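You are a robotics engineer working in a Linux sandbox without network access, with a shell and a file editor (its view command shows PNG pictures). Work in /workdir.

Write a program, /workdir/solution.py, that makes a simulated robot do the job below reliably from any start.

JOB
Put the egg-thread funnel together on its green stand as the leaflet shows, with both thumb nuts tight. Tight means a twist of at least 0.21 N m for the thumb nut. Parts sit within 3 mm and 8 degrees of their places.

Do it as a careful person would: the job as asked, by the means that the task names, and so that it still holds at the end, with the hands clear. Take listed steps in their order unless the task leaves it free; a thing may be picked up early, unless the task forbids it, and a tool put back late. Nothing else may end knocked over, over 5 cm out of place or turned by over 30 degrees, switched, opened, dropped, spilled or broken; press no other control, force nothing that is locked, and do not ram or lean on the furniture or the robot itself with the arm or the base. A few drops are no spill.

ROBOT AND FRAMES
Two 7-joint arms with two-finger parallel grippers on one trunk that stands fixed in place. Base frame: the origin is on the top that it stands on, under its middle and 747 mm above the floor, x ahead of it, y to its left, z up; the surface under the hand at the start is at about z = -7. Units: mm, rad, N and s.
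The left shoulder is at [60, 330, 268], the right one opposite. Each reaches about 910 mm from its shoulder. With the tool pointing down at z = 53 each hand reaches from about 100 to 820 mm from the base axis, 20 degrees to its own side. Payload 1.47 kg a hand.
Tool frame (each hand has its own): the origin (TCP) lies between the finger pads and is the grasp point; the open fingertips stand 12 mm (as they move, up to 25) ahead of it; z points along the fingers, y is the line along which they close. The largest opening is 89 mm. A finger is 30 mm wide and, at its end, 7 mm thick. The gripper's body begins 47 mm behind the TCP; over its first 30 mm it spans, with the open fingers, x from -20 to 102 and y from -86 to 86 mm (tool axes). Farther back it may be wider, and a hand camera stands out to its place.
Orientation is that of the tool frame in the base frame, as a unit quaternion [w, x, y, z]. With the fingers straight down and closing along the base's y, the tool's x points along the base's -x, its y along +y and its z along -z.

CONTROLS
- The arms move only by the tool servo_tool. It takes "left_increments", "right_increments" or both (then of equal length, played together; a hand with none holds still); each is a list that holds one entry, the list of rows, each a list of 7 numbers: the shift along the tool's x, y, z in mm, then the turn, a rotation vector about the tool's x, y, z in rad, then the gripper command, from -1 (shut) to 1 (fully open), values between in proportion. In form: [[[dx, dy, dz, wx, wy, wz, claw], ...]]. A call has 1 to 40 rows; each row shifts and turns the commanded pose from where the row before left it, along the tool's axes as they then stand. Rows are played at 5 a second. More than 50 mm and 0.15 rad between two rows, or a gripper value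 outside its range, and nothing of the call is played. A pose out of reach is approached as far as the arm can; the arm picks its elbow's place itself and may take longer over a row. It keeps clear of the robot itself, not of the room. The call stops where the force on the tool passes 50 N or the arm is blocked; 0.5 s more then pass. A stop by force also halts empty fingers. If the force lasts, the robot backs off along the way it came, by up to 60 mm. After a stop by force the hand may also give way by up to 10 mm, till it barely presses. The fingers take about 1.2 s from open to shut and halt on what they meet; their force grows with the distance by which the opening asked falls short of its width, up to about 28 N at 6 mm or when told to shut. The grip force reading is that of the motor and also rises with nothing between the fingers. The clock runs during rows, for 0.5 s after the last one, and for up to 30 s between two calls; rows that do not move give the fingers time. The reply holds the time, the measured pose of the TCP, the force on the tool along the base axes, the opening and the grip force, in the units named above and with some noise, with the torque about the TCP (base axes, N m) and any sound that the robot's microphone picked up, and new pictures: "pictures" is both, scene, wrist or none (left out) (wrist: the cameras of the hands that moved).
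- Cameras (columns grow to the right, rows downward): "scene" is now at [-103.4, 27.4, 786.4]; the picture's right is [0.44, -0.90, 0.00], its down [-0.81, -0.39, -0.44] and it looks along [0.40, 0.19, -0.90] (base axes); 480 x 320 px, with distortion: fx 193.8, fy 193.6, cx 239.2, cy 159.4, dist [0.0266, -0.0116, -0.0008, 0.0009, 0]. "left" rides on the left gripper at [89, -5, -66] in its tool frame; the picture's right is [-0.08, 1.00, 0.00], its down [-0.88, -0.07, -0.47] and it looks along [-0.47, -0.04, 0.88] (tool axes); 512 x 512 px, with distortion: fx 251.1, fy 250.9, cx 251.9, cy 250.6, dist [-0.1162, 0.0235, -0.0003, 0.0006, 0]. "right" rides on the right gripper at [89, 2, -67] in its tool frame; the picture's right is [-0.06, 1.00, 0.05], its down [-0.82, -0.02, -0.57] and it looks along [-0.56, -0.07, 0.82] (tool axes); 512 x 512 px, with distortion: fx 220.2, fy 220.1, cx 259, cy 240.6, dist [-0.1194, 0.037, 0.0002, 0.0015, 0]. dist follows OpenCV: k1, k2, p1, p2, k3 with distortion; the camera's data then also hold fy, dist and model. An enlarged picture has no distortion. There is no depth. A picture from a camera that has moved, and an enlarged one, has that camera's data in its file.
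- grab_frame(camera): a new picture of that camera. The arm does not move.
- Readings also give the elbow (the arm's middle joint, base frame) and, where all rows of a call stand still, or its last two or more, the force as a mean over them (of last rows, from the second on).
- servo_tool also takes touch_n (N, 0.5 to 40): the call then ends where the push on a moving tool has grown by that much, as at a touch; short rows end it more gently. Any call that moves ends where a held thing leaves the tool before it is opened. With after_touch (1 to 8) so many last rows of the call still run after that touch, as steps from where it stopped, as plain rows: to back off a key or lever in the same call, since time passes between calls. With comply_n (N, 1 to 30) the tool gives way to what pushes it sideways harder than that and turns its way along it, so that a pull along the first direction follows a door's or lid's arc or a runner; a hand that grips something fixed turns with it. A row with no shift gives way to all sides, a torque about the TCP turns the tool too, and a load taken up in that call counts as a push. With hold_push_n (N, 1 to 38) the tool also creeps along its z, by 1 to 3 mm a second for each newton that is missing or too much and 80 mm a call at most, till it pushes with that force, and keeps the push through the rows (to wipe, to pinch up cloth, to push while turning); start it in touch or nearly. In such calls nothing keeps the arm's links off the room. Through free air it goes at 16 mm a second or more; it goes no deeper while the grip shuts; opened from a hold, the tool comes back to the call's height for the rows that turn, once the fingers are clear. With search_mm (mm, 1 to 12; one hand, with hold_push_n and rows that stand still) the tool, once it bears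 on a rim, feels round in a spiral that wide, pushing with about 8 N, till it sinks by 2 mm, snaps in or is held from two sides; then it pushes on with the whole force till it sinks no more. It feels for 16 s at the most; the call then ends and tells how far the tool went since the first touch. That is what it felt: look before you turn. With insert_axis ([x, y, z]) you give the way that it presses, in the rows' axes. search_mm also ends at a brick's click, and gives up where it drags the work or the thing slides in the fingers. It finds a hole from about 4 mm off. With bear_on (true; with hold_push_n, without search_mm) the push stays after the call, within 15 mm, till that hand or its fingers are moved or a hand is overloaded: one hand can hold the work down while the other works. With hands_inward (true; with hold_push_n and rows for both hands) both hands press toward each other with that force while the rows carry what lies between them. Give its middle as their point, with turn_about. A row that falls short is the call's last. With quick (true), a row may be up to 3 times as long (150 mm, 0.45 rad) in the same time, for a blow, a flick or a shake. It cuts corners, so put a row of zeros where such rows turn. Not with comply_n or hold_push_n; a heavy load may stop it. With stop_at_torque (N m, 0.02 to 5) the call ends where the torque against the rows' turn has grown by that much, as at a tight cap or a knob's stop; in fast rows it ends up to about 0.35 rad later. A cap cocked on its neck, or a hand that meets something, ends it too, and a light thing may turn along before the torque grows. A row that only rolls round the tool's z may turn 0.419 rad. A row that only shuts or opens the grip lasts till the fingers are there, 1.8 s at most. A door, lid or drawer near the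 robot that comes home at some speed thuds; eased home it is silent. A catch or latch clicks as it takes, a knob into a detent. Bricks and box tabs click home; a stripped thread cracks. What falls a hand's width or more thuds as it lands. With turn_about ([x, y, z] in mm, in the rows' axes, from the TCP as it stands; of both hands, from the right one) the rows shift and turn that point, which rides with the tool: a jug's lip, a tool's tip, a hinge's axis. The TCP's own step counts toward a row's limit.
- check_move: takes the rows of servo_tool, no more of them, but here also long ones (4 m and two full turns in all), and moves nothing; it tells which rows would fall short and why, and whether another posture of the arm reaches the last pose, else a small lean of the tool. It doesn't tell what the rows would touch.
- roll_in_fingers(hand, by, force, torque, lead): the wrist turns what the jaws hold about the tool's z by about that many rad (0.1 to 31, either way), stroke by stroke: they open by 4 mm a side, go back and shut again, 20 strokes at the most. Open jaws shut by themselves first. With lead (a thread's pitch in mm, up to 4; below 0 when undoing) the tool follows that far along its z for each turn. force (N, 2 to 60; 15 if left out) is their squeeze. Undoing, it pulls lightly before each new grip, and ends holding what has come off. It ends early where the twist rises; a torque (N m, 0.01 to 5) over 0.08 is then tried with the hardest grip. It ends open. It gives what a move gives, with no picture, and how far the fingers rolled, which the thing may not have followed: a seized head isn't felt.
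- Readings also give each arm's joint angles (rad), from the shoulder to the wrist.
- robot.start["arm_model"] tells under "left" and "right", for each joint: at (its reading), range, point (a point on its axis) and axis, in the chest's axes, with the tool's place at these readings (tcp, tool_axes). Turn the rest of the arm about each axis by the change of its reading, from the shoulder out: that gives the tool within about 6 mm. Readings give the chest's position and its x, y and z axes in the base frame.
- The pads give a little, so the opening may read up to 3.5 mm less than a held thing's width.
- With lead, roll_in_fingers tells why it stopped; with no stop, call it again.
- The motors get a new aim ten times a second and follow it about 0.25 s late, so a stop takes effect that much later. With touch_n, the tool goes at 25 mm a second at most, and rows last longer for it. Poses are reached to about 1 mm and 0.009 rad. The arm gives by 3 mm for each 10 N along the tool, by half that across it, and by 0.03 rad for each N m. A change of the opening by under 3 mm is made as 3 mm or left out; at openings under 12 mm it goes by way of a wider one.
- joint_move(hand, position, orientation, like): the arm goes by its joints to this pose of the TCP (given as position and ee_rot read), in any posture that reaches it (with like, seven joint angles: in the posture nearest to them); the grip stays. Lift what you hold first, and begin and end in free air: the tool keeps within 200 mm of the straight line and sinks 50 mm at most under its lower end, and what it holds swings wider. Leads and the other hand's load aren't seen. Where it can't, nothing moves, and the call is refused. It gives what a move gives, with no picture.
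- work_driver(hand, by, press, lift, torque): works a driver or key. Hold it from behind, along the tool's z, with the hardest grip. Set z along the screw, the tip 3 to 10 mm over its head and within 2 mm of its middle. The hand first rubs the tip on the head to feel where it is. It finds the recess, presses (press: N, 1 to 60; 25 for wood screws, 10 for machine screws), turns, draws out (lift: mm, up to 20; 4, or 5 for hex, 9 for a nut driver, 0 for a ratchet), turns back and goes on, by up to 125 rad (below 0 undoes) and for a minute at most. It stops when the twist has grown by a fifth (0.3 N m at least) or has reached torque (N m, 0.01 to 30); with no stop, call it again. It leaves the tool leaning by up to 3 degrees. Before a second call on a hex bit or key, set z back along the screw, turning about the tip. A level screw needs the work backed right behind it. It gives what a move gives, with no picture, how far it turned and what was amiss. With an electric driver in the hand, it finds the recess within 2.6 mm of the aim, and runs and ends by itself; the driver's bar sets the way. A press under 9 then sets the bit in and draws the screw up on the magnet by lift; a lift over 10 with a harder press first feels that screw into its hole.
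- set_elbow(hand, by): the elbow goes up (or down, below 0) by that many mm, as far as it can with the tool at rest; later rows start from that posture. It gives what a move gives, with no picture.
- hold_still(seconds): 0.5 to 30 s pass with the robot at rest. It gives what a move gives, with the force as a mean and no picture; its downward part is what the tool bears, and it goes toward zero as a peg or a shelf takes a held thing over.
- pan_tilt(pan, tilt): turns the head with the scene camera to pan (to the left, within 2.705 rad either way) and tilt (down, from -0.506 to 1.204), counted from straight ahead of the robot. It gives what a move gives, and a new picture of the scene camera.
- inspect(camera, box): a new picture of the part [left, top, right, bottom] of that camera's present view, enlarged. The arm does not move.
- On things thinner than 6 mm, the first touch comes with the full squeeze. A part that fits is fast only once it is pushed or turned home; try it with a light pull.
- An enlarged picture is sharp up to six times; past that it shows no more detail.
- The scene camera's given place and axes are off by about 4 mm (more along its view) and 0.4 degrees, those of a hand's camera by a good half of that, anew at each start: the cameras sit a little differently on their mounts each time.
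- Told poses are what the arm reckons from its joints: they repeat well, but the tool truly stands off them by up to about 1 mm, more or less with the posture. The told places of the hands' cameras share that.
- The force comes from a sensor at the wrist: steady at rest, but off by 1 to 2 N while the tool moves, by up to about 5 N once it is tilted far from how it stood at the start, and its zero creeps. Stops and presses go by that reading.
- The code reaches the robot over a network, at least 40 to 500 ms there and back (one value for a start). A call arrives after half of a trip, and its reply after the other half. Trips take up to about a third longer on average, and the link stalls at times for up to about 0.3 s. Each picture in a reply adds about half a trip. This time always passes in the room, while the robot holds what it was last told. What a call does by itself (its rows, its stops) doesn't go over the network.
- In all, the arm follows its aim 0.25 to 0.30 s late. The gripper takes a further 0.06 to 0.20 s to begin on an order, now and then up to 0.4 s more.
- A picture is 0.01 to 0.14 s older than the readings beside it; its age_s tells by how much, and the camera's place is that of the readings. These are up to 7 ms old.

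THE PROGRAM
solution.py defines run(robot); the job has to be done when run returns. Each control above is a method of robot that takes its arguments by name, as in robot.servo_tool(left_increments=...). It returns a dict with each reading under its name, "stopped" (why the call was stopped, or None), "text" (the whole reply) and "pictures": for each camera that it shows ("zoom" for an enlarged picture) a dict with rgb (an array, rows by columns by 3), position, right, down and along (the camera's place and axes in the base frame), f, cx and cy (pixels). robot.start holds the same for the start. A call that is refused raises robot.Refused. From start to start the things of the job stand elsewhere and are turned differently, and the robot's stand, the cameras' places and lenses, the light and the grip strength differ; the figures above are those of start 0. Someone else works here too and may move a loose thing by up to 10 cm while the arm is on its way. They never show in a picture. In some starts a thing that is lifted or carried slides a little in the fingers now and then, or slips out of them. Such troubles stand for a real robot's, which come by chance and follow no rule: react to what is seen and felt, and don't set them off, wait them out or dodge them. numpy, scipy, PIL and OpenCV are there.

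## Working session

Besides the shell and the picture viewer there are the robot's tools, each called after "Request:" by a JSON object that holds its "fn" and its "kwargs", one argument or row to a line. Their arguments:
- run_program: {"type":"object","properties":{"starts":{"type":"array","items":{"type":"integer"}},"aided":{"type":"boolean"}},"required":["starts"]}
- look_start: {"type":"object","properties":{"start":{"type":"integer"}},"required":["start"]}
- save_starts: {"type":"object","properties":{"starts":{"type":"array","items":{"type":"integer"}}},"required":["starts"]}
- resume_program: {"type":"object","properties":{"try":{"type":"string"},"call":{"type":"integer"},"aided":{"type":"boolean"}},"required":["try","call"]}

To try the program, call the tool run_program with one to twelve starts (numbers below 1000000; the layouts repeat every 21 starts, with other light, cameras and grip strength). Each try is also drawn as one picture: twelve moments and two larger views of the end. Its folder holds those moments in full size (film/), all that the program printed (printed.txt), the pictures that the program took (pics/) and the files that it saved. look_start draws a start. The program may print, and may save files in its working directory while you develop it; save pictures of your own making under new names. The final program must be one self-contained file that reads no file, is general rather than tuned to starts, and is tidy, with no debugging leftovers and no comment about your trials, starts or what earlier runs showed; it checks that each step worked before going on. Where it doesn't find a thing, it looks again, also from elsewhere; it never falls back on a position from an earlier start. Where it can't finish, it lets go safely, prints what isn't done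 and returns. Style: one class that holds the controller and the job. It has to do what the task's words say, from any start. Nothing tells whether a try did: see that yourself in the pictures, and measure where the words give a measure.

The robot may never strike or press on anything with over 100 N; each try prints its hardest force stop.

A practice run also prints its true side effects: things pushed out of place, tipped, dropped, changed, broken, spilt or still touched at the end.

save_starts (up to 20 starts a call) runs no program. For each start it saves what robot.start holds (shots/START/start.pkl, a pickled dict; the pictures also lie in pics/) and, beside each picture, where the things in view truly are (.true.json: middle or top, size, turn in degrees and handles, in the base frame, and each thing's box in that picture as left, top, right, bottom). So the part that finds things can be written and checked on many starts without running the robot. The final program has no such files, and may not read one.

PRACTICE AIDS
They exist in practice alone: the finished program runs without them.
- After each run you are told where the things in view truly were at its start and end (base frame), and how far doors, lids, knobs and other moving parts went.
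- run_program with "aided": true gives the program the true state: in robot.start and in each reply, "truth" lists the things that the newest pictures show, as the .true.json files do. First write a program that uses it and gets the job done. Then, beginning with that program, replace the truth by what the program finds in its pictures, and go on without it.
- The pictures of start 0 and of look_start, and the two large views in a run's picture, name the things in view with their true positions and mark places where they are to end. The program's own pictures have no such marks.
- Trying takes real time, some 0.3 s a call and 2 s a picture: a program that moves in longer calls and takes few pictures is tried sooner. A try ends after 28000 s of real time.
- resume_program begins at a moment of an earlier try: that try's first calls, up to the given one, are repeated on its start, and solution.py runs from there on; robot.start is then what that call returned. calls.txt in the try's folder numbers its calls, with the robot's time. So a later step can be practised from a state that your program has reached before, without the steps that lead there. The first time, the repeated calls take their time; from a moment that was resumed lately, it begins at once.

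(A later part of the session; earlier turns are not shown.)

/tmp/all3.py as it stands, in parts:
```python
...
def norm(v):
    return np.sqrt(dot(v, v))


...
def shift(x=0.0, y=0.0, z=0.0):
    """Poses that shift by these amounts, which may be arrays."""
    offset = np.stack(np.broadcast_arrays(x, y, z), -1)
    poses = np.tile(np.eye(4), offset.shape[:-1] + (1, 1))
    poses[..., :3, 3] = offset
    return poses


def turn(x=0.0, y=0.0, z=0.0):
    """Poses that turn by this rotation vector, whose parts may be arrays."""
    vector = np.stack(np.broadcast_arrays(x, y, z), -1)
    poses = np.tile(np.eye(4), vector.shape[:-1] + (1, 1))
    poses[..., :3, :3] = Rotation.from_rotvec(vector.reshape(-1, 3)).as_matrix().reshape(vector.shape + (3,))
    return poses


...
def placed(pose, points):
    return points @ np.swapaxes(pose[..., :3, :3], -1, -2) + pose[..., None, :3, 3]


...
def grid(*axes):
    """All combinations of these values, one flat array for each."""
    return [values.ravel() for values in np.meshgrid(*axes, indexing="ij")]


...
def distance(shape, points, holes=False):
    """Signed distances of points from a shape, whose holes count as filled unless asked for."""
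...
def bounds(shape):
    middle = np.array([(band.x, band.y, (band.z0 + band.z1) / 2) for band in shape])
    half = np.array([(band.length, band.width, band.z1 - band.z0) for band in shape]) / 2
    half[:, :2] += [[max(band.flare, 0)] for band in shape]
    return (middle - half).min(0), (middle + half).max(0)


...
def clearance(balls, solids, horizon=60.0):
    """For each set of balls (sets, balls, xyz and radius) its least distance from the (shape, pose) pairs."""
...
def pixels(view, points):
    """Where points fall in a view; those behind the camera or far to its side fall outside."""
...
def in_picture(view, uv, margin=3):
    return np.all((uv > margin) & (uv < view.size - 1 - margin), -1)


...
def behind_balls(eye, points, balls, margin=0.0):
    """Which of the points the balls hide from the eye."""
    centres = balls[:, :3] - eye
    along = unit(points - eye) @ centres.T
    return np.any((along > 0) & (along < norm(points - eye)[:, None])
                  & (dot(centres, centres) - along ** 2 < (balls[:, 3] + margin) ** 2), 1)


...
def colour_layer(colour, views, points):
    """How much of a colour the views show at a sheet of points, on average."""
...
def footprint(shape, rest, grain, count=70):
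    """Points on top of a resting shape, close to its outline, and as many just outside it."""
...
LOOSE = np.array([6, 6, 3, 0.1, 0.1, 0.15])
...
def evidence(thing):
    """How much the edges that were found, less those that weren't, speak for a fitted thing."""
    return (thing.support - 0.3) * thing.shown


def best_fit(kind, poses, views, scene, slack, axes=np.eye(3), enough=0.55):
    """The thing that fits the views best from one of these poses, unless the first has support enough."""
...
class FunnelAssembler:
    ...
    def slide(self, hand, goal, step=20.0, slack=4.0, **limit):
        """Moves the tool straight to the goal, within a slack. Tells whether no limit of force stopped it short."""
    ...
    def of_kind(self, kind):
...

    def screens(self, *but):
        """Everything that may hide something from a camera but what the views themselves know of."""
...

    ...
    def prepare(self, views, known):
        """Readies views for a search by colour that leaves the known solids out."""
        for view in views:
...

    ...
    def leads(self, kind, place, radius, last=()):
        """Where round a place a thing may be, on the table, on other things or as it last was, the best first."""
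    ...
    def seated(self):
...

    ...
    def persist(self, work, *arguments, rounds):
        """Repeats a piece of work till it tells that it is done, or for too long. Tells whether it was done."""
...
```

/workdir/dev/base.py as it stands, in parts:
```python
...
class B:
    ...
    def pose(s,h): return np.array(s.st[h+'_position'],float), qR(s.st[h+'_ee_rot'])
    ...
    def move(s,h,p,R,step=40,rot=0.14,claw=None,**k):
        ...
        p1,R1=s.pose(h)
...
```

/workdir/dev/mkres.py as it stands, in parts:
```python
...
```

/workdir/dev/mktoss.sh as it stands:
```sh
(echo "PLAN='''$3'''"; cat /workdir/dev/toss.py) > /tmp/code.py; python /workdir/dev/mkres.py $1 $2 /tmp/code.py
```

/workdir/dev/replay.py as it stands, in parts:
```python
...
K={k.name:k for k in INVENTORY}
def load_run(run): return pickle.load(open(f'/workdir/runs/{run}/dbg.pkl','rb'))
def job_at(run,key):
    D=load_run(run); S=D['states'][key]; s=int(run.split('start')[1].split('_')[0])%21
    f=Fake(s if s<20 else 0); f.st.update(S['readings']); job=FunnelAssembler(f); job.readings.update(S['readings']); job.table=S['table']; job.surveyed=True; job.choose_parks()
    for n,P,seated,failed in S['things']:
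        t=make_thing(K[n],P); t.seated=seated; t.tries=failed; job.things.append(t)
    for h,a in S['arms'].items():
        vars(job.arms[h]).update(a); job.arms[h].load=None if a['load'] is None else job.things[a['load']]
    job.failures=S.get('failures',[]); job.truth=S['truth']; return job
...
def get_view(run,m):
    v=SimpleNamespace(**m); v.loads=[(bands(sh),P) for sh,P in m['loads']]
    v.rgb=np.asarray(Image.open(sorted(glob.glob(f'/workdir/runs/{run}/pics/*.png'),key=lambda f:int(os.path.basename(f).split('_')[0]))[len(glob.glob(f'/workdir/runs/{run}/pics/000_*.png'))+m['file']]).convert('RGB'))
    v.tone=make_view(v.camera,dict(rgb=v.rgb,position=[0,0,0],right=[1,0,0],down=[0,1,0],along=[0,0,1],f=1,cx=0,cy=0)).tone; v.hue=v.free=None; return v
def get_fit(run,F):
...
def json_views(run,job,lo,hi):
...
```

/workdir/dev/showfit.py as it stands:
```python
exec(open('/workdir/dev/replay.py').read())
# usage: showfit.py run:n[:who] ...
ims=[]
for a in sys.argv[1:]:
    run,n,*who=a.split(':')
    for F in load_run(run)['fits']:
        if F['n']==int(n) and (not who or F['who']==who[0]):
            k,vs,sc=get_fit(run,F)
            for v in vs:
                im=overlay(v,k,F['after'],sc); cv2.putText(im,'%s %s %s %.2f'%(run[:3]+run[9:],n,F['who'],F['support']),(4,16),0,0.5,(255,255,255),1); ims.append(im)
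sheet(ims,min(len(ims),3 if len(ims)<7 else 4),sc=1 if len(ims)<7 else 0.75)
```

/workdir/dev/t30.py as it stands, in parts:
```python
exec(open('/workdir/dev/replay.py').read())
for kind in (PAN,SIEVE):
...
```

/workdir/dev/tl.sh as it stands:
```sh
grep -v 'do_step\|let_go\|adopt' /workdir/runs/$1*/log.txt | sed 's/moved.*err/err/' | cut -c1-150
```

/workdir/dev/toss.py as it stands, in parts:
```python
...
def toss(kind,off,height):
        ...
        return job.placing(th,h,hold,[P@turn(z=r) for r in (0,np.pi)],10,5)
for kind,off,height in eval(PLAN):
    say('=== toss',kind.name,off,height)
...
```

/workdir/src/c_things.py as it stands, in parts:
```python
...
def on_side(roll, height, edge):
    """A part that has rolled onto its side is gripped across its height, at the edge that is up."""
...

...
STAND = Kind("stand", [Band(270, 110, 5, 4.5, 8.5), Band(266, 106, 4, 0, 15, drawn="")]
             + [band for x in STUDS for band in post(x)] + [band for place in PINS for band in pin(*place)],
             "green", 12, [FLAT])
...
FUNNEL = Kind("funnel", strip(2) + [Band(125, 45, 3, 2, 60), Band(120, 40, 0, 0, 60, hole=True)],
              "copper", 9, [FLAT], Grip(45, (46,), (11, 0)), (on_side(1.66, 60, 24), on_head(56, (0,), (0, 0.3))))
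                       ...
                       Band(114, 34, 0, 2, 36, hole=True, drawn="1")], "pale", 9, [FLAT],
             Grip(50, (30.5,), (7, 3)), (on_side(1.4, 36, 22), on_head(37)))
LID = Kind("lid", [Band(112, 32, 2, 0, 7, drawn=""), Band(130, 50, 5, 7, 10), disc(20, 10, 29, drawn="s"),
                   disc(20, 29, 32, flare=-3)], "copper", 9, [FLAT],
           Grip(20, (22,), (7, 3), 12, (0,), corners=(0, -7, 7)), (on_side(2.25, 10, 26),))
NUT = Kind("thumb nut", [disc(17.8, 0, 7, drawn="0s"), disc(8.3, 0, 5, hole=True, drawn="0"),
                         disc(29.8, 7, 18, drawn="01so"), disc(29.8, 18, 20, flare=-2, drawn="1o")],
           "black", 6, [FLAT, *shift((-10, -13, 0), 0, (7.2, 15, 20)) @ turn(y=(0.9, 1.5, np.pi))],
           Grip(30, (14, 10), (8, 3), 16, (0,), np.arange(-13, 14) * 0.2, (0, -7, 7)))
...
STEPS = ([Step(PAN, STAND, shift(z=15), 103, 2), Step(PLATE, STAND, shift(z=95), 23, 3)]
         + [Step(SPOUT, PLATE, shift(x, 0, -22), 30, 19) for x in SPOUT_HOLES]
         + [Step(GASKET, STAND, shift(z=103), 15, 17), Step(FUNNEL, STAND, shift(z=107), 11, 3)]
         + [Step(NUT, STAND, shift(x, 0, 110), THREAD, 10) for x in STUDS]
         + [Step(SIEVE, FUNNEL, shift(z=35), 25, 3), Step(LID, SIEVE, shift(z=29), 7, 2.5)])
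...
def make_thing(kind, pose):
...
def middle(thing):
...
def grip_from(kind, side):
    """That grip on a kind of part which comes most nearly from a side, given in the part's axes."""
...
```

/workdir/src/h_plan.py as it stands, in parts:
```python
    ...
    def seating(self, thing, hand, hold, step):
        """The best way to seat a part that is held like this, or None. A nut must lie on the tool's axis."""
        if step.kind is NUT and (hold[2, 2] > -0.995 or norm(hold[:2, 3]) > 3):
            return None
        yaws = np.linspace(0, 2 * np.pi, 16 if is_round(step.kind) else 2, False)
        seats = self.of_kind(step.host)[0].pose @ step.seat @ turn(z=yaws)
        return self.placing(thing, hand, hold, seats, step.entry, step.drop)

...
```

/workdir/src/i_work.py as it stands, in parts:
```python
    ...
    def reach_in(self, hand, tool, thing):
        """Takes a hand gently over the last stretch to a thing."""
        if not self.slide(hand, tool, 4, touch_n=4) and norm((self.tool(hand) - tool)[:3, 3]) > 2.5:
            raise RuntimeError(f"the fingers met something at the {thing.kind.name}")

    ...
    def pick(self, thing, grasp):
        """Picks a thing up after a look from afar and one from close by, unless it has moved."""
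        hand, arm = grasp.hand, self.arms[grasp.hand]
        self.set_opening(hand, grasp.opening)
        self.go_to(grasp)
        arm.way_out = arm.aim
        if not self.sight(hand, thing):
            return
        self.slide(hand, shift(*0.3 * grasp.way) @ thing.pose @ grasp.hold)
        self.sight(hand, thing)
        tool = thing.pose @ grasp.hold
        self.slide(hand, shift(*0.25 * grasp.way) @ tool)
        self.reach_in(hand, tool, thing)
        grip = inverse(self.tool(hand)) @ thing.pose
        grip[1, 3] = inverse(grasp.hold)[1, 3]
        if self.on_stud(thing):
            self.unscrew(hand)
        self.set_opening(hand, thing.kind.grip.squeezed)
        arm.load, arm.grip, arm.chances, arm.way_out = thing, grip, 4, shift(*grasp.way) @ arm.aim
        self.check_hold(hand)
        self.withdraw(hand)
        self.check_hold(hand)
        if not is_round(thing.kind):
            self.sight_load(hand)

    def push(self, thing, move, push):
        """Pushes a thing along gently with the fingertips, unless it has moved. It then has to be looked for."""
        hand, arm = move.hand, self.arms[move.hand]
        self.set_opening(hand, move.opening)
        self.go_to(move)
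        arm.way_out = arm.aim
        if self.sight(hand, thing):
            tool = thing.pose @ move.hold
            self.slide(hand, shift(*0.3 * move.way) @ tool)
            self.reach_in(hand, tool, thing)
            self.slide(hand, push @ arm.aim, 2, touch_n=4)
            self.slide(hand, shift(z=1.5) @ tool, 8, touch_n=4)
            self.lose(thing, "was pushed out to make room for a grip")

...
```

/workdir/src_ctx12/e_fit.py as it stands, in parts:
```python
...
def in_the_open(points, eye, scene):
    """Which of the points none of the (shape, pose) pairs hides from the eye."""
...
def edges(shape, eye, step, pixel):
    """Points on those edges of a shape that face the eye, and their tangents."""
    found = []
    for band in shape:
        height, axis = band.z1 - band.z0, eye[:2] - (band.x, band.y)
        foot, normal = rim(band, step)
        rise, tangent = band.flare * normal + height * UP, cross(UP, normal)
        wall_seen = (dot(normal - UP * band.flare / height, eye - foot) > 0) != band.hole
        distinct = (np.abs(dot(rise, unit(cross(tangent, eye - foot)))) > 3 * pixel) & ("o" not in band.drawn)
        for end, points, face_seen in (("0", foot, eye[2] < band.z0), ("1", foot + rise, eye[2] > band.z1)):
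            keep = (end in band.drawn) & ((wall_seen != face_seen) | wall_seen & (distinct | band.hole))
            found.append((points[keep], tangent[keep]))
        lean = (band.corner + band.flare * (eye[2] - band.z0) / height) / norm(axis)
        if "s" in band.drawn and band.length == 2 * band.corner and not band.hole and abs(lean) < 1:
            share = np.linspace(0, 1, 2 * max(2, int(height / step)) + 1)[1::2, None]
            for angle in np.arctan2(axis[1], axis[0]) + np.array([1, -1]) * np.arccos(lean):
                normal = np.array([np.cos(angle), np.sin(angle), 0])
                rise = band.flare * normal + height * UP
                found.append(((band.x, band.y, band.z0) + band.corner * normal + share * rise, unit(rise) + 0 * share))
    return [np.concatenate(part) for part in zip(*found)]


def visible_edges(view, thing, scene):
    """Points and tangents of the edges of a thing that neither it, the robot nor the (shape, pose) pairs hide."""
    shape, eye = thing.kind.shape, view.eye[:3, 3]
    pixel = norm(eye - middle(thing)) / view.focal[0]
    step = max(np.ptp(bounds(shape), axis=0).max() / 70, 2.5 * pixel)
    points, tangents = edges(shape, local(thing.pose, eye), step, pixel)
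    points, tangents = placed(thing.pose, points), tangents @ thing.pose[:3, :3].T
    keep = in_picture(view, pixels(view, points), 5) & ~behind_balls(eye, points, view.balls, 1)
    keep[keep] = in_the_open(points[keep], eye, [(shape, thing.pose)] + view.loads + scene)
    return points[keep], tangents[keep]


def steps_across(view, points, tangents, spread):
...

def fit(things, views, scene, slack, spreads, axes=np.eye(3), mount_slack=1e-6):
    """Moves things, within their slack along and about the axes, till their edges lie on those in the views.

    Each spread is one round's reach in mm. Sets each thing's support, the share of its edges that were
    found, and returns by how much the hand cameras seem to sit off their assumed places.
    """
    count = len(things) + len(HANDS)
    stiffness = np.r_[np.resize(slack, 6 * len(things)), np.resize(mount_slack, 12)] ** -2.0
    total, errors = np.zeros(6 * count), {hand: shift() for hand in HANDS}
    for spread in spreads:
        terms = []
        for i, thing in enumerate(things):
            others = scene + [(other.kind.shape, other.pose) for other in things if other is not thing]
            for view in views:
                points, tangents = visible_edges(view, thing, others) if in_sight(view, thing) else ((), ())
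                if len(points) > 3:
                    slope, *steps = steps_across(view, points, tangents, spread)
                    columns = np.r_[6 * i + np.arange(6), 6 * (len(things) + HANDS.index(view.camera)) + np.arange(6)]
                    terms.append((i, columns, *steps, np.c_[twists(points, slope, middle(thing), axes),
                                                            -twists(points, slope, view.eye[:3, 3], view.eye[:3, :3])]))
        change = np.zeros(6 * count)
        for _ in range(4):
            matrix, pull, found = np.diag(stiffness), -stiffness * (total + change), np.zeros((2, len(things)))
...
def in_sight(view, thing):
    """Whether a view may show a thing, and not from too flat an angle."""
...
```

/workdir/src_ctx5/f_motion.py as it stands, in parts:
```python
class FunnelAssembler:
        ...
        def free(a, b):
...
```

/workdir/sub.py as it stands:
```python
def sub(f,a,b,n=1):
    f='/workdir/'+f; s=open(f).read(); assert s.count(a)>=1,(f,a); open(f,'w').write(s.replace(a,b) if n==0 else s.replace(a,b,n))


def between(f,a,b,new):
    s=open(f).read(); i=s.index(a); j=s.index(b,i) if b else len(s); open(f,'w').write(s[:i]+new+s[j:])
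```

Request:
{"fn": "resume_program", "kwargs": {
  "try": "072_start386",
  "call": 82,
  "aided": true
}}

```text
start 386: the program ran to its end; ended at 309 s after 76 calls; force stops 0; side effects: none; picture: runs/076_start386/film.png
truly, at the start (base frame, mm): drip pan middle [300.0, -143.0, 5.0], turned -100.0 degrees; spout plate middle [209.0, 476.0, 14.0], turned -138.0 degrees; gasket middle [277.0, 413.0, 12.0], turned -140.0 degrees; copper funnel middle [481.0, 422.0, 22.0], turned -103.0 degrees; brass spout middle [473.0, 155.0, -3.0], turned 46.0 degrees; brass spout middle [402.0, -227.0, -3.0], turned -170.0 degrees; brass spout middle [57.0, -227.0, -3.0], turned -108.0 degrees; brass spout middle [135.0, -50.0, -3.0], turned 80.0 degrees; brass spout middle [494.0, -5.0, -3.0], turned -135.0 degrees; yolk sieve middle [397.0, -67.0, 10.0], turned -81.0 degrees; funnel lid middle [423.0, -368.0, 8.0], turned 1.0 degrees; thumb nut middle [517.0, -222.0, 2.0], turned 31.0 degrees; thumb nut middle [463.0, -166.0, 2.0], turned 153.0 degrees; funnel stand middle [292.0, 104.0, 51.0], turned -100.0 degrees; leaflet middle [655.0, 51.0, 124.0], turned -103.0 degrees; spout rack middle [211.0, -151.0, 18.0], turned -100.0 degrees
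truly, at the end (base frame, mm): drip pan middle [137.0, 629.0, 5.0], turned -53.0 degrees; spout plate middle [209.0, 476.0, 14.0], turned -138.0 degrees; gasket middle [277.0, 413.0, 12.0], turned -140.0 degrees; copper funnel middle [430.0, 343.0, 22.0], turned 171.0 degrees; brass spout middle [473.0, 155.0, -3.0], turned 46.0 degrees; brass spout middle [402.0, -227.0, -3.0], turned -170.0 degrees; brass spout middle [57.0, -227.0, -3.0], turned -108.0 degrees; brass spout middle [135.0, -50.0, -3.0], turned 80.0 degrees; brass spout middle [494.0, -5.0, -3.0], turned -135.0 degrees; yolk sieve middle [360.0, -133.0, 10.0], turned -53.0 degrees; funnel lid middle [413.0, -383.0, 8.0], turned 36.0 degrees; thumb nut middle [517.0, -222.0, 2.0], turned 31.0 degrees; thumb nut middle [463.0, -166.0, 2.0], turned 153.0 degrees; plate rest middle [245.0, 443.0, 1.0], turned -129.0 degrees; funnel stand middle [292.0, 104.0, 51.0], turned -100.0 degrees; leaflet middle [655.0, 51.0, 124.0], turned -103.0 degrees
drip pan True
sieve True
lid True
funnel True
calls 158 clock 308.8
```

```bash
cd /workdir && sh dev/tl.sh 076
```

```text
82 === toss drip pan 12 30
82 pick drip pan [ 301.  -143.2    5.1] left p17 c4.1 w70 t 164
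90   fit sight drip pan sup 0.73 err [ 0.4 -0.5  0.2] tilt 0.0/0
92   fit sight drip pan sup 0.82 err [ 0.6 -0.6  0.6] tilt 0.0/0
97   fit sight_load drip pan sup 0.82 err [ 0.7 -0.6  1.2] tilt 0.2/0
97 === result True
97 lay_down left t 194
104 === toss sieve 8 10
104 pick sieve [397.5 -66.8  10.3] left p0 c1.9 w66 t 212
108   fit sight sieve sup 0.84 err [-0.6  0.6  0.6] tilt 0.0/0
110   fit sight sieve sup 0.79 err [-0.4  0.8  0.7] tilt 0.0/0
115   fit sight_load sieve sup 0.75 err [-1.   0.6  1.6] tilt 0.2/0
115 === result True
115 lay_down left t 232
120 === toss lid 8 30
120 pick lid [ 423.1 -368.5    8.3] right p-0 c0.6 w36 t 243
128   fit sight lid sup 0.74 err [-0.1 -0.5  0.1] tilt 0.0/0
130   fit sight lid sup 0.70 err [0.3 0.3 0.2] tilt 0.0/0
135   fit sight_load lid sup 0.86 err [-0.5  0.5  0.6] tilt 0.0/0
135 === result True
135 lay_down right t 265
140 === toss funnel 12 10
140 pick funnel [480.8 422.1  22.3] left p-0 c0.8 w61 t 277
146   fit sight funnel sup 0.76 err [-0.2 -0.1  0.3] tilt 0.0/0
148   fit sight funnel sup 0.78 err [-0.1 -0.1  0.3] tilt 0.0/0
153   fit sight_load funnel sup 0.72 err [ 0.2 -0.2  1.6] tilt 0.2/0
153 === result True
153 lay_down left t 298
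```

```bash
cd /workdir && python - <<'E'
from sub import sub
sub('dev/toss.py',"for kind,off,height in","    job.persist(work,rounds=6)\nfor kind,off,height in")
E
sh dev/mktoss.sh 072_start386 82 '[(PAN,12,30),(SIEVE,8,10),(LID,8,30),(FUNNEL,12,10)]'
```

```text
(82, 'do_step')
```

Request:
{"fn": "resume_program", "kwargs": {
  "try": "072_start386",
  "call": 82,
  "aided": true
}}

```text
start 386: the program ran to its end; ended at 989 s after 404 calls; force stops 1, the hardest at 50 N; side effects: fios body is still touched; picture: runs/077_start386/film.png
truly, at the start (base frame, mm): drip pan middle [300.0, -143.0, 5.0], turned -100.0 degrees; spout plate middle [209.0, 476.0, 14.0], turned -138.0 degrees; gasket middle [277.0, 413.0, 12.0], turned -140.0 degrees; copper funnel middle [481.0, 422.0, 22.0], turned -103.0 degrees; brass spout middle [473.0, 155.0, -3.0], turned 46.0 degrees; brass spout middle [402.0, -227.0, -3.0], turned -170.0 degrees; brass spout middle [57.0, -227.0, -3.0], turned -108.0 degrees; brass spout middle [135.0, -50.0, -3.0], turned 80.0 degrees; brass spout middle [494.0, -5.0, -3.0], turned -135.0 degrees; yolk sieve middle [397.0, -67.0, 10.0], turned -81.0 degrees; funnel lid middle [423.0, -368.0, 8.0], turned 1.0 degrees; thumb nut middle [517.0, -222.0, 2.0], turned 31.0 degrees; thumb nut middle [463.0, -166.0, 2.0], turned 153.0 degrees; funnel stand middle [292.0, 104.0, 51.0], turned -100.0 degrees; leaflet middle [655.0, 51.0, 124.0], turned -103.0 degrees; spout rack middle [211.0, -151.0, 18.0], turned -100.0 degrees
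truly, at the end (base frame, mm): drip pan middle [394.0, -502.0, 5.0], turned 171.0 degrees; spout plate middle [209.0, 476.0, 14.0], turned -138.0 degrees; gasket middle [277.0, 413.0, 12.0], turned -140.0 degrees; copper funnel middle [281.0, 105.0, 119.0], turned 80.0 degrees; brass spout middle [402.0, -227.0, -3.0], turned -170.0 degrees; brass spout middle [57.0, -227.0, -3.0], turned -108.0 degrees; brass spout middle [135.0, -50.0, -3.0], turned 80.0 degrees; brass spout middle [494.0, -5.0, -3.0], turned -135.0 degrees; yolk sieve middle [360.0, -131.0, 10.0], turned 127.0 degrees; funnel lid middle [448.0, -358.0, 8.0], turned -54.0 degrees; thumb nut middle [517.0, -222.0, 2.0], turned 31.0 degrees; thumb nut middle [463.0, -166.0, 2.0], turned 153.0 degrees; funnel stand middle [292.0, 104.0, 51.0], turned -100.0 degrees; spout rack middle [220.0, -153.0, 18.0], turned -98.0 degrees; leaflet middle [655.0, 51.0, 124.0], turned -103.0 degrees; plate rest middle [245.0, 443.0, 1.0], turned -129.0 degrees
Trying again: the drip pan was pushed out to make room for a grip.
Trying again: the drip pan doesn't show well in the fingers.
Trying again: the drip pan was tipped back toward its foot.
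drip pan True
Trying again: the left hand was stopped: stopped in row 3 (left hand): the force on the tool passed its limit at 50 N (the readings are from after the stop); the commanded pose is now the measured one.
Trying again: the sieve was pushed out to make room for a grip.
Trying again: the sieve was tipped back toward its foot.
sieve True
Trying again: the fingers met something at the lid.
Trying again: the lid has slid in the fingers.
Trying again: the lid was tipped back toward its foot.
lid True
Trying again: the left hand was held back.
Trying again: the left hand was held back.
Trying again: the left hand was held back.
Trying again: the left hand was held back.
Trying again: the left hand was held back.
Trying again: the left hand was held back.
Trying again: the left hand was held back.
Trying again: the left hand was held back.
Trying again: the left hand was held back.
Trying again: the left hand was held back.
Trying again: the left hand was held back.
funnel False
calls 486 clock 988.9
```

```bash
cd /workdir && sh dev/tl.sh 077
```

```text
82 === toss drip pan 12 30
82 pick drip pan [ 301.  -143.2    5.1] right p0 c0.7 w70 t 164
86   fit sight drip pan sup 0.92 err [1.1 0.2 0.2] tilt 0.0/0
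88   fit sight drip pan sup 0.85 err [1.  0.4 0.3] tilt 0.0/0
93   fit sight_load drip pan sup 0.87 err [1.  0.5 0.4] tilt 0.1/0
98 find_again drip pan t 192
114   fit find_again drip pan sup 0.56 moved [-0.1 -0.6  0.5] [-0.1  0.8  0.1] 
114 push drip pan [ 315.1 -173.3    5.3] left [-0.2 -0.3 -0.9] w0 by [-12.3 -68.9   0. ] t 222
122   fit sight drip pan sup 0.70 moved [-0.   1.5  0.4] [-0.1 -0.2 -0. ] 
126   ERROR the drip pan was pushed out to make room for a grip
127 find_again drip pan t 278
142   fit find_again drip pan sup 0.55 err [-0.8 -1.   0.4] tilt 175.1/180
142 pick drip pan [ 298.3 -238.3    5.3] right p63 c4.9 w70 t 305
146   fit sight drip pan sup 0.59 err [1.  0.7 0.2] tilt 178.8/180
148   fit sight drip pan sup 0.49 err [0.8 0.5 0.5] tilt 179.8/180
153   fit sight_load drip pan sup 0.45 err [0.5 0.6 0.8] tilt 179.4/180
153   ERROR the drip pan doesn't show well in the fingers
153 lay_down right t 324
159   ERROR the drip pan was tipped back toward its foot
160 find_again drip pan t 340
168   fit find_again drip pan sup 0.88 err [ 0.4 -0.1  0.8] tilt 0.3/0
168 pick drip pan [ 410.4 -504.1    5.3] right p8 c2.8 w70 t 354
171   fit sight drip pan sup 0.93 err [0.5 0.  0.4] tilt 0.0/0
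173   fit sight drip pan sup 0.85 err [ 0.6 -0.2  0.6] tilt 0.0/0
178   fit sight_load drip pan sup 0.85 err [-0.1  0.2  0.8] tilt 0.1/0
178 === result True
178 lay_down right t 369
184 === toss sieve 8 10
184 pick sieve [397.5 -66.8  10.3] right p-0 c0.4 w66 t 384
188   fit sight sieve sup 0.85 err [0.2 0.3 0.3] tilt 0.0/0
190   fit sight sieve sup 0.80 err [0.1 0.6 0.5] tilt 0.0/0
195   fit sight_load sieve sup 0.78 err [-0.6  0.   0.9] tilt 0.2/0
199 find_again sieve t 410
215   fit find_again sieve sup 0.79 err [0.3 0.2 1. ] tilt 74.8/75
215 push sieve [ 262.7 -156.8   15.8] left [ 0.   0.1 -1. ] w0 by [ 56.4 -41.4   0. ] t 443
221   fit sight sieve sup 0.79 err [-0.4  0.5  0.3] tilt 74.5/75
222   STOP servo_tool stopped in row 3 (left hand): the force on the tool passed its limit at 50 N (the readings are from after the stop); the command
222   ERROR the left hand was stopped: stopped in row 3 (left hand): the force on the tool passed its limit at 50 N (the readings are from after the s
223 push sieve [ 261.6 -156.5   14.3] left [-0.6 -0.4 -0.7] w70 by [ 59.4 -37.    0. ] t 473
227   fit sight sieve sup 0.77 err [ 0.6  0.6 -0.6] tilt 74.6/75
231   ERROR the sieve was pushed out to make room for a grip
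232 find_again sieve t 514
247   fit find_again sieve sup 0.68 err [ 0.5 -1.   4.4] tilt 74.8/75
247 pick sieve [ 276.5 -184.    18.4] right p-17 c1.7 w52 t 544
250   fit sight sieve sup 0.65 err [-2.5 -0.7  3.7] tilt 77.4/75
251 pick sieve [ 273.5 -183.7   17.7] right p-13 c1.9 w52 t 552
254   fit sight sieve sup 0.66 err [-1.9 -1.2  3.1] tilt 77.2/75
256   fit sight sieve sup 0.64 err [-0.4 -0.3  1.1] tilt 74.3/75
261   fit sight_load sieve sup 0.71 err [-0.1 -0.   0.3] tilt 74.4/75
261 lay_down right t 567
265   ERROR the sieve was tipped back toward its foot
266 find_again sieve t 578
283   fit find_again sieve sup 0.80 err [ 0.8 -1.4  1.8] tilt 1.3/0
283 pick sieve [ 361.2 -128.5   10.3] left p0 c2.7 w66 t 612
289   fit sight sieve sup 0.87 err [-0.3 -0.6  0.5] tilt 0.0/0
291   fit sight sieve sup 0.81 err [-0.  -0.5  0.6] tilt 0.0/0
296   fit sight_load sieve sup 0.68 err [-0.4 -0.2  1.1] tilt 0.1/0
296 === result True
296 lay_down left t 637
301 === toss lid 8 30
301 pick lid [ 423.1 -368.5    8.3] right p0 c0.3 w36 t 648
307   fit sight lid sup 0.84 err [ 0.5 -0.6  0.1] tilt 0.0/0
309   fit sight lid sup 0.82 err [ 0.7  0.  -0.2] tilt 0.0/0
314   fit sight_load lid sup 0.84 err [ 0.9 -1.   0.1] tilt 0.2/0
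319 find_again lid t 683
337   fit find_again lid sup 0.77 err [ 2.3 -0.9  1.3] tilt 130.6/128
337 pick lid [ 171.  -144.     8.1] right p-0 c3.2 w26 t 718
342   fit sight lid sup 0.79 err [0.9 0.6 0.9] tilt 129.5/128
344   fit sight lid sup 0.75 err [0.4 0.4 0.8] tilt 128.4/128
346   ERROR the fingers met something at the lid
347 pick lid [ 169.4 -142.6    7.8] left p13 c3.8 w26 t 738
357   fit sight lid sup 0.77 err [-0.  -0.5  0.7] tilt 128.5/128
359   fit sight lid sup 0.63 err [ 0.6 -0.7  0.8] tilt 129.0/128
364   fit sight_load lid sup 0.62 err [-0.9 -0.8  1.9] tilt 128.8/129
364   ERROR the lid has slid in the fingers
364 lay_down left t 772
370   ERROR the lid was tipped back toward its foot
371 find_again lid t 790
385   fit find_again lid sup 0.83 err [-0.6 -0.4 -0.4] tilt 0.2/0
385 pick lid [ 451.4 -359.5    8.3] right p-0 c0.6 w36 t 814
389   fit sight lid sup 0.76 err [ 0.6 -0.1  0.1] tilt 0.0/0
391   fit sight lid sup 0.62 err [ 1.5 -0.2 -0. ] tilt 0.0/0
396   fit sight_load lid sup 0.75 err [1.1 0.3 0.2] tilt 0.4/0
396 === result True
396 lay_down right t 832
402 === toss funnel 12 10
402 pick funnel [480.8 422.1  22.3] left p-0 c0.4 w61 t 845
408   fit sight funnel sup 0.75 err [-0.2 -0.2  0.3] tilt 0.0/0
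410   fit sight funnel sup 0.78 err [-0.1 -0.1  0.5] tilt 0.0/0
415   fit sight_load funnel sup 0.71 err [-0.3 -0.4  0.9] tilt 0.2/0
422 find_again funnel t 883
439   fit find_again funnel sup 0.67 err [ 1.  -0.8  0.5] tilt 93.4/96
439 pick funnel [ 136.1 -143.8   17.7] left p0 c3.8 w76 t 921
447   fit sight funnel sup 0.71 err [-0.7  0.1  0.4] tilt 94.4/96
449   fit sight funnel sup 0.67 err [-0.7  0.2  0.4] tilt 94.5/96
454   fit sight_load funnel sup 0.63 err [-0.4  0.5  1.2] tilt 94.3/95
454 seat funnel p-0 ^0 t 948
460   fit sight_host stand sup 0.35 err [0.9 0.3 0.6] tilt 0.0/0
461   fit sight_load funnel sup 0.60 err [1.2 0.6 0.6] tilt 0.5/1
463   lower left 0.5 True [-0.5, -1.0, -2.4] [-0.03, -0.19, -0.2]
466   ERROR the left hand was held back
468   ERROR the left hand was held back
470   ERROR the left hand was held back
472   ERROR the left hand was held back
474   ERROR the left hand was held back
476   ERROR the left hand was held back
478   ERROR the left hand was held back
480   ERROR the left hand was held back
482   ERROR the left hand was held back
484   ERROR the left hand was held back
486   ERROR the left hand was held back
486 === result False
```

```bash
cd /workdir && export OMP_NUM_THREADS=1 OPENBLAS_NUM_THREADS=1; R=077_start386; python dev/showfit.py $R:142:find_again $R:146 $R:148 $R:153 $R:221 $R:344 $R:364 $R:439:find_again
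```

```text
(no output)
```

View /tmp/a.png

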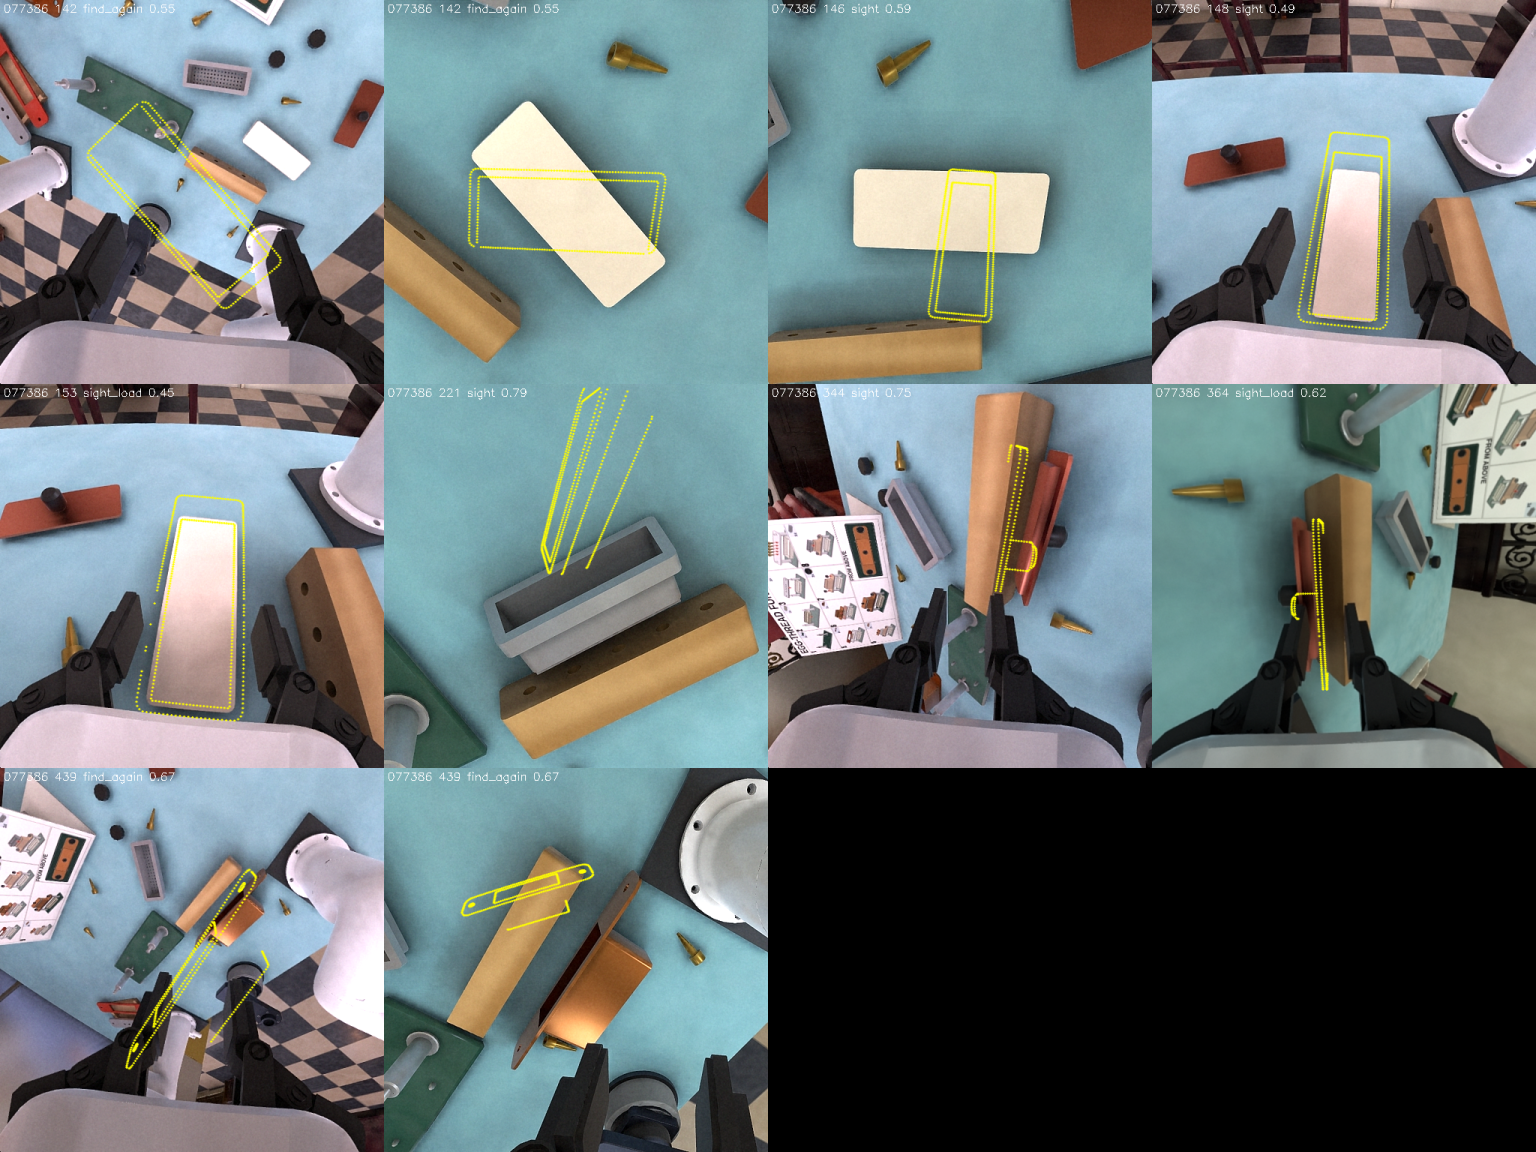

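```bash
cd /workdir && python - <<'E'
from sub import sub
sub('src/e_fit.py','''            keep = (end in band.drawn) & ((wall_seen != face_seen) | wall_seen & (distinct | band.hole))
''','''            drawn = end in band.drawn and (face_seen or not band.hole or "01" in band.drawn)
            keep = drawn & ((wall_seen != face_seen) | wall_seen & (distinct | band.hole))
''')
sub('src/h_plan.py','''        if step.kind is NUT and (hold[2, 2] > -0.995 or norm(hold[:2, 3]) > 3):
            return None
''','''        askew = step.kind is NUT and (hold[2, 2] > -0.995 or norm(hold[:2, 3]) > 3)
        if askew or grip_from(step.kind, -hold[:3, 2]) is not step.kind.grip:
            return None
''')
I='src/i_work.py'
sub(I,'self.slide(hand, shift(*0.3 * grasp.way) @ thing.pose @ grasp.hold)','self.reach_in(hand, shift(*0.3 * grasp.way) @ thing.pose @ grasp.hold, thing)')
sub(I,'self.slide(hand, shift(*0.3 * move.way) @ tool)\n            self.reach_in','self.reach_in')
sub(I,'"""Takes a hand gently over the last stretch to a thing."""','"""Takes a hand gently toward a thing."""')
E
ls runs/077_start386/pics | sort -n | head -8; sed -n '/def push(self/,/def lay_down/p' src/i_work.py
```

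```text
104_right.json
104_right.png
108_right.json
108_right.png
110_right.json
110_right.png
116_right.json
116_right.png
    def push(self, thing, move, push):
        """Pushes a thing along gently with the fingertips, unless it has moved. It then has to be looked for."""
        hand, arm = move.hand, self.arms[move.hand]
        self.set_opening(hand, move.opening)
        self.go_to(move)
        arm.way_out = arm.aim
        if self.sight(hand, thing):
            tool = thing.pose @ move.hold
            self.reach_in(hand, tool, thing)
            self.slide(hand, push @ arm.aim, 2, touch_n=4)
            self.slide(hand, shift(z=1.5) @ tool, 8, touch_n=4)
            self.lose(thing, "was pushed out to make room for a grip")

    def lay_down(self, hand, step=None):
```

```bash
cd /workdir && python - <<'E'
from sub import sub
sub('src/c_things.py','on_side(1.4, 36, 22)','on_side(1.32, 36, 22)')
sub('src/c_things.py','on_side(2.25, 10, 26)','on_side(2.24, 10, 26)')
sub('dev/replay.py',"[len(glob.glob(f'/workdir/runs/{run}/pics/000_*.png'))+m['file']]","[m['file']-len(load_run(run)['views'])]")
E
cat > dev/t31.py <<'E'
exec(open('/workdir/dev/replay.py').read())
job=job_at('072_start382',(364,'do_step')); job.things=[t for t in job.things if t.kind is not FUNNEL]
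seat=job.of_kind(STAND)[0].pose@STEPS[8].seat
V=[v for v in json_views('071_start382',job,405,1265) if in_picture(v,pixels(v,seat[:3,3][None]),100).all()]
print(len(V)); R=[]
for a,b in zip(V,V[1:]):
    if b.n-a.n>8: continue
    for dz in (0,-4):
        t=best_fit(FUNNEL,[shift(z=dz)@seat],[a,b],job.screens(),LOOSE); R.append((round(t.support,2),round(evidence(t)),a.n,b.n,dz))
print(sorted(R)[::-1][:12]); print(np.percentile([r[0] for r in R],[10,50,90]))
V=json_views('071_start382',job,399,404); job.survey=lambda *a:V
for l in job.leads(FUNNEL,shift(420,360,job.table[2,3]),210)[:5]: print(middle(l),l.pose[2,:3],l.support)
E
export OMP_NUM_THREADS=1 OPENBLAS_NUM_THREADS=1; python dev/t31.py
```

```text
87
[(np.float64(0.64), 105, 545, 551, -4), (np.float64(0.63), 197, 441, 443, -4), (np.float64(0.63), 110, 545, 551, 0), (np.float64(0.62), 140, 936, 938, 0), (np.float64(0.61), 147, 486, 490, 0), (np.float64(0.61), 125, 612, 615, 0), (np.float64(0.61), 108, 713, 717, -4), (np.float64(0.61), 107, 612, 615, -4), (np.float64(0.61), 98, 938, 940, -4), (np.float64(0.61), 68, 870, 872, 0), (np.float64(0.6), 216, 441, 443, 0), (np.float64(0.6), 117, 542, 545, 0)]
[0.34 0.46 0.6 ]
[301.37 197.3   70.23] [ 0.  -0.1 -1. ] 0.7365120910287497
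[400.36 368.75  29.01] [-0.01  0.99  0.16] 0.6052377310244031
[300.29 198.07 132.15] [-0.   -0.06  1.  ] 0.4045586878898519
[295.6  195.04 121.95] [-0.01  0.06  1.  ] 0.38401620024458905
[399.49 368.47  28.54] [ 0.03  0.98 -0.19] 0.42835127410095736
```

```bash
cd /workdir && python - <<'E'
from sub import sub
F='src/e_fit.py'
sub(F,'''def visible_edges(view, thing, scene):
    """Points and tangents of the edges of a thing that neither it, the robot nor the (shape, pose) pairs hide."""''','''def visible_edges(view, thing, scene, margin=0.0):
    """Points and tangents of the edges of a thing that neither it, the robot nor the (shape, pose) pairs hide.

    Edges within a margin of those pairs are left out, since theirs would pass for the thing's.
    """''')
sub(F,'''view.loads + scene)
    return points[keep], tangents[keep]''','''view.loads + scene)
    if margin:
        keep &= clearance(np.pad(points, ((0, 0), (0, 1)))[:, None], scene) > margin
    return points[keep], tangents[keep]''')
sub(F,'axes=np.eye(3), mount_slack=1e-6):','axes=np.eye(3), mount_slack=1e-6, margin=0.0):')
sub(F,'visible_edges(view, thing, others) if','visible_edges(view, thing, others, margin) if')
E
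cat > dev/t32.py <<'E'
exec(open('/workdir/dev/replay.py').read())
job=job_at('072_start382',(364,'do_step')); job.things=[t for t in job.things if t.kind is not FUNNEL]
seat=job.of_kind(STAND)[0].pose@STEPS[8].seat
V=[v for v in json_views('071_start382',job,405,1265) if in_picture(v,pixels(v,seat[:3,3][None]),100).all()]
def again(t,vs,sc,m):
    u=make_thing(t.kind,t.pose); fit([u],vs,sc,LOOSE,[0.05*t.kind.grain],margin=m); return round(float(u.support),2),round(evidence(u))
for name,P in (('up',seat),('down',seat@turn(x=np.pi))):
    R=[]
    for a,b in zip(V,V[1:]):
        if b.n-a.n>8: continue
        t=best_fit(FUNNEL,[P],[a,b],job.screens(),LOOSE); R.append((round(float(t.support),2),*again(t,[a,b],job.screens(),2.5),*again(t,[a,b],job.screens(),3.5)))
    print(name,sorted(R,key=lambda r:-r[2])[:8])
for run in ('072_start382','072_start386','069_start370','069_start373','065_start367'):
    for F in load_run(run)['fits']:
        if F['who']=='check_seat' and F['name'] not in('spout','thumb nut'):
            k,vs,sc=get_fit(run,F); t=best_fit(k,[F['after']],vs,sc,LOOSE); print(k.name[:6],round(t.support,2),again(t,vs,sc,2.5),again(t,vs,sc,3.5),end='; ')
    print()
E
export OMP_NUM_THREADS=1 OPENBLAS_NUM_THREADS=1; python dev/t32.py
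```

```text
up [(0.56, 0.5, 131, 0.48, 107), (0.61, 0.58, 110, 0.56, 93), (0.61, 0.58, 73, 0.57, 58), (0.56, 0.51, 63, 0.48, 50), (0.62, 0.54, 63, 0.44, 30), (0.57, 0.53, 61, 0.52, 54), (0.6, 0.53, 57, 0.52, 54), (0.6, 0.45, 56, 0.45, 52)]
down [(0.83, 0.87, 196, 0.88, 100), (0.81, 0.85, 64, 0.75, 9), (0.86, 0.85, 26, 0.0, 0), (0.72, 0.62, 25, 0.62, 25), (0.77, 0.75, 24, 0.65, 3), (0.67, 0.71, 22, 0.58, 9), (0.74, 0.77, 22, 0.68, 10), (0.54, 0.62, 21, 0.56, 12)]
drip p 0.87 (0.87, 213) (0.87, 213); spout  0.78 (0.8, 137) (0.8, 137); gasket 0.79 (0.8, 128) (0.8, 128); funnel 0.72 (0.76, 117) (0.78, 93); sieve 0.86 (0.86, 198) (0.85, 182); lid 0.77 (0.71, 71) (0.58, 22); 
drip p 0.79 (0.78, 179) (0.78, 179); spout  0.76 (0.78, 129) (0.78, 129); gasket 0.79 (0.77, 121) (0.76, 113); funnel 0.69 (0.79, 111) (0.77, 93); sieve 0.84 (0.83, 183) (0.83, 175); lid 0.66 (0.67, 100) (0.67, 100); 
drip p 0.8 (0.8, 185) (0.8, 185); spout  0.74 (0.75, 125) (0.75, 125); gasket 0.76 (0.74, 113) (0.73, 106); funnel 0.61 (0.7, 78) (0.69, 77); sieve 0.76 (0.77, 164) (0.77, 152); lid 0.77 (0.71, 65) (0.58, 23); 
spout  0.76 (0.77, 131) (0.77, 131); gasket 0.78 (0.76, 121) (0.75, 108); funnel 0.71 (0.79, 102) (0.78, 94); sieve 0.84 (0.84, 193) (0.84, 177); lid 0.68 (0.75, 105) (0.75, 105); 
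drip p 0.82 (0.82, 194) (0.82, 194); spout  0.81 (0.82, 134) (0.82, 134); gasket 0.78 (0.77, 114) (0.76, 110); funnel 0.71 (0.8, 116) (0.78, 94); sieve 0.81 (0.81, 182) (0.81, 168); lid 0.74 (0.7, 54) (0.62, 25); 
```

```bash
cd /workdir && cp src_ctx12/e_fit.py src/e_fit.py && python - <<'E'
from sub import sub
sub('src/e_fit.py','''            keep = (end in band.drawn) & ((wall_seen != face_seen) | wall_seen & (distinct | band.hole))
''','''            drawn = end in band.drawn and (face_seen or not band.hole or "01" in band.drawn)
            keep = drawn & ((wall_seen != face_seen) | wall_seen & (distinct | band.hole))
''')
sub('dev/replay.py',"def load_run(run): return","import functools\n@functools.lru_cache(2)\ndef load_run(run): return")
sub('dev/replay.py',"D=load_run(run); S=D['states'][key];","D=load_run(run); S=pickle.loads(pickle.dumps(D['states'][key]));")
E
cat > dev/t33.py <<'E'
exec(open('/workdir/dev/replay.py').read())
def share(thing,views,scene):
    kind=thing.kind; low,high=bounds(kind.shape)
    P=np.array(grid(*(np.linspace(a,b,int((b-a)/2)+2) for a,b in zip(low,high)))).T
    P=P[np.abs(distance(kind.shape,P,holes=True))<1]; P=placed(thing.pose,np.random.default_rng(0).choice(P,600))
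    out=[]
    for v in views:
        if not in_sight(v,thing): continue
        Q=P[in_the_open(P,v.eye[:3,3],[(kind.shape,thing.pose)]+scene)]
        Q=Q[in_picture(v,pixels(v,Q))&~behind_balls(v.eye[:3,3],Q,v.balls,2)]
        if len(Q) and v.free.any(): out+=list(colour_layer(kind.colour,[v],Q[None])[0])
    return np.mean(out)
def simple(thing,views):
    return colour_layer(thing.kind.colour,views,footprint(thing.kind.shape,thing.pose,thing.kind.grain)[0][None]).mean()
for run in sorted(os.listdir('runs')):
    if run[:3] not in('065','069','072','074','077'): continue
    D=load_run(run)
    for F in D['fits']:
        if F['who']=='find_again' and F['name'] not in('spout','thumb nut'):
            key=[k for k in D['states'] if k[1]=='find_again' and k[0]<=F['n']][-1]; job=job_at(run,key)
            V=[get_view(run,m) for m in D['views'] if key[0]<m['n']<=F['n'] and m['lens'].any()]; job.prepare(V,[])
            t=make_thing(K[F['name']],F['after']); print(run,F['n'],F['name'],'sup %.2f up %.1f'%(F['support'],t.pose[2,2]),'share %.2f simple %.2f'%(share(t,V,job.screens()),simple(t,V)))
            if F['name'] in('gasket','funnel','lid','sieve'):
                s=next(s for s in STEPS if s.kind is t.kind)
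                if job.of_kind(s.host)[0].seated or job.seated(): t.pose=job.of_kind(s.host)[0].pose@s.seat; print('     false share %.2f simple %.2f'%(share(t,V,job.screens()),simple(t,V)))
job=job_at('072_start382',(364,'do_step')); job.things=[t for t in job.things if t.kind is not FUNNEL]
V=json_views('071_start382',job,399,404); job.survey=lambda *a:V
for l in job.leads(FUNNEL,shift(420,360,job.table[2,3]),210)[:5]: print(middle(l),l.pose[2,:3],'share %.2f simple %.2f'%(share(l,V,job.screens()),simple(l,V)))
E
export OMP_NUM_THREADS=1 OPENBLAS_NUM_THREADS=1; python dev/t33.py
```

```text
065_start358 666 lid sup 0.73 up 1.0 share 0.79 simple 0.79
     false share 0.02 simple 0.02
065_start361 111 drip pan sup 0.77 up 1.0 share 0.92 simple 0.93
065_start362 110 drip pan sup 0.90 up 1.0 share 0.88 simple 0.92
065_start362 319 gasket sup 0.84 up 1.0 share 0.73 simple 0.76
     false share 0.02 simple 0.03
069_start373 119 drip pan sup 0.85 up 1.0 share 0.93 simple 0.96
069_start373 840 sieve sup 0.67 up 1.0 share 0.82 simple 0.93
     false share 0.18 simple 0.18
069_start373 880 sieve sup 0.68 up 1.0 share 0.79 simple 0.89
     false share 0.27 simple 0.22
069_start376 715 lid sup 0.69 up 1.0 share 0.81 simple 0.77
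     false share 0.02 simple 0.02
069_start376 742 lid sup 0.51 up 1.0 share 0.78 simple 0.67
     false share 0.02 simple 0.02
069_start376 748 lid sup 0.43 up 1.0 share 0.02 simple 0.39
     false share 0.02 simple 0.02
069_start376 759 lid sup 0.20 up 1.0 share 0.02 simple 0.45
     false share 0.02 simple 0.02
069_start376 768 lid sup 0.26 up 1.0 share 0.02 simple 0.38
     false share 0.02 simple 0.02
069_start376 775 lid sup 0.16 up 1.0 share 0.48 simple 0.47
     false share 0.02 simple 0.02
069_start376 820 lid sup 0.69 up 1.0 share 0.78 simple 0.74
     false share 0.02 simple 0.01
072_start381 390 funnel sup 0.85 up 1.0 share 0.65 simple 0.74
     false share 0.60 simple 0.51
072_start382 120 drip pan sup 0.83 up 1.0 share 0.87 simple 0.90
074_start386 107 sieve sup 0.89 up 1.0 share 0.73 simple 0.87
074_start386 152 funnel sup 0.83 up 1.0 share 0.47 simple 0.53
074_start386 200 lid sup 0.83 up 1.0 share 0.80 simple 0.83
077_start386 114 drip pan sup 0.56 up -1.0 share 0.92 simple 0.97
077_start386 142 drip pan sup 0.55 up -1.0 share 0.91 simple 0.97
077_start386 168 drip pan sup 0.88 up 1.0 share 0.91 simple 0.96
077_start386 215 sieve sup 0.79 up 0.3 share 0.80 simple 0.87
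077_start386 247 sieve sup 0.68 up 0.3 share 0.77 simple 0.71
077_start386 283 sieve sup 0.80 up 1.0 share 0.79 simple 0.86
077_start386 337 lid sup 0.77 up -0.7 share 0.73 simple 0.73
077_start386 385 lid sup 0.83 up 1.0 share 0.77 simple 0.83
077_start386 439 funnel sup 0.67 up -0.1 share 0.57 simple 0.73
[301.37 197.3   70.23] [ 0.  -0.1 -1. ] share 0.18 simple 0.88
[400.36 368.75  29.01] [-0.01  0.99  0.16] share 0.61 simple 0.78
[300.29 198.07 132.15] [-0.   -0.06  1.  ] share 0.44 simple 0.73
[295.6  195.04 121.95] [-0.01  0.06  1.  ] share 0.43 simple 0.71
[399.49 368.47  28.54] [ 0.03  0.98 -0.19] share 0.49 simple 0.65
```

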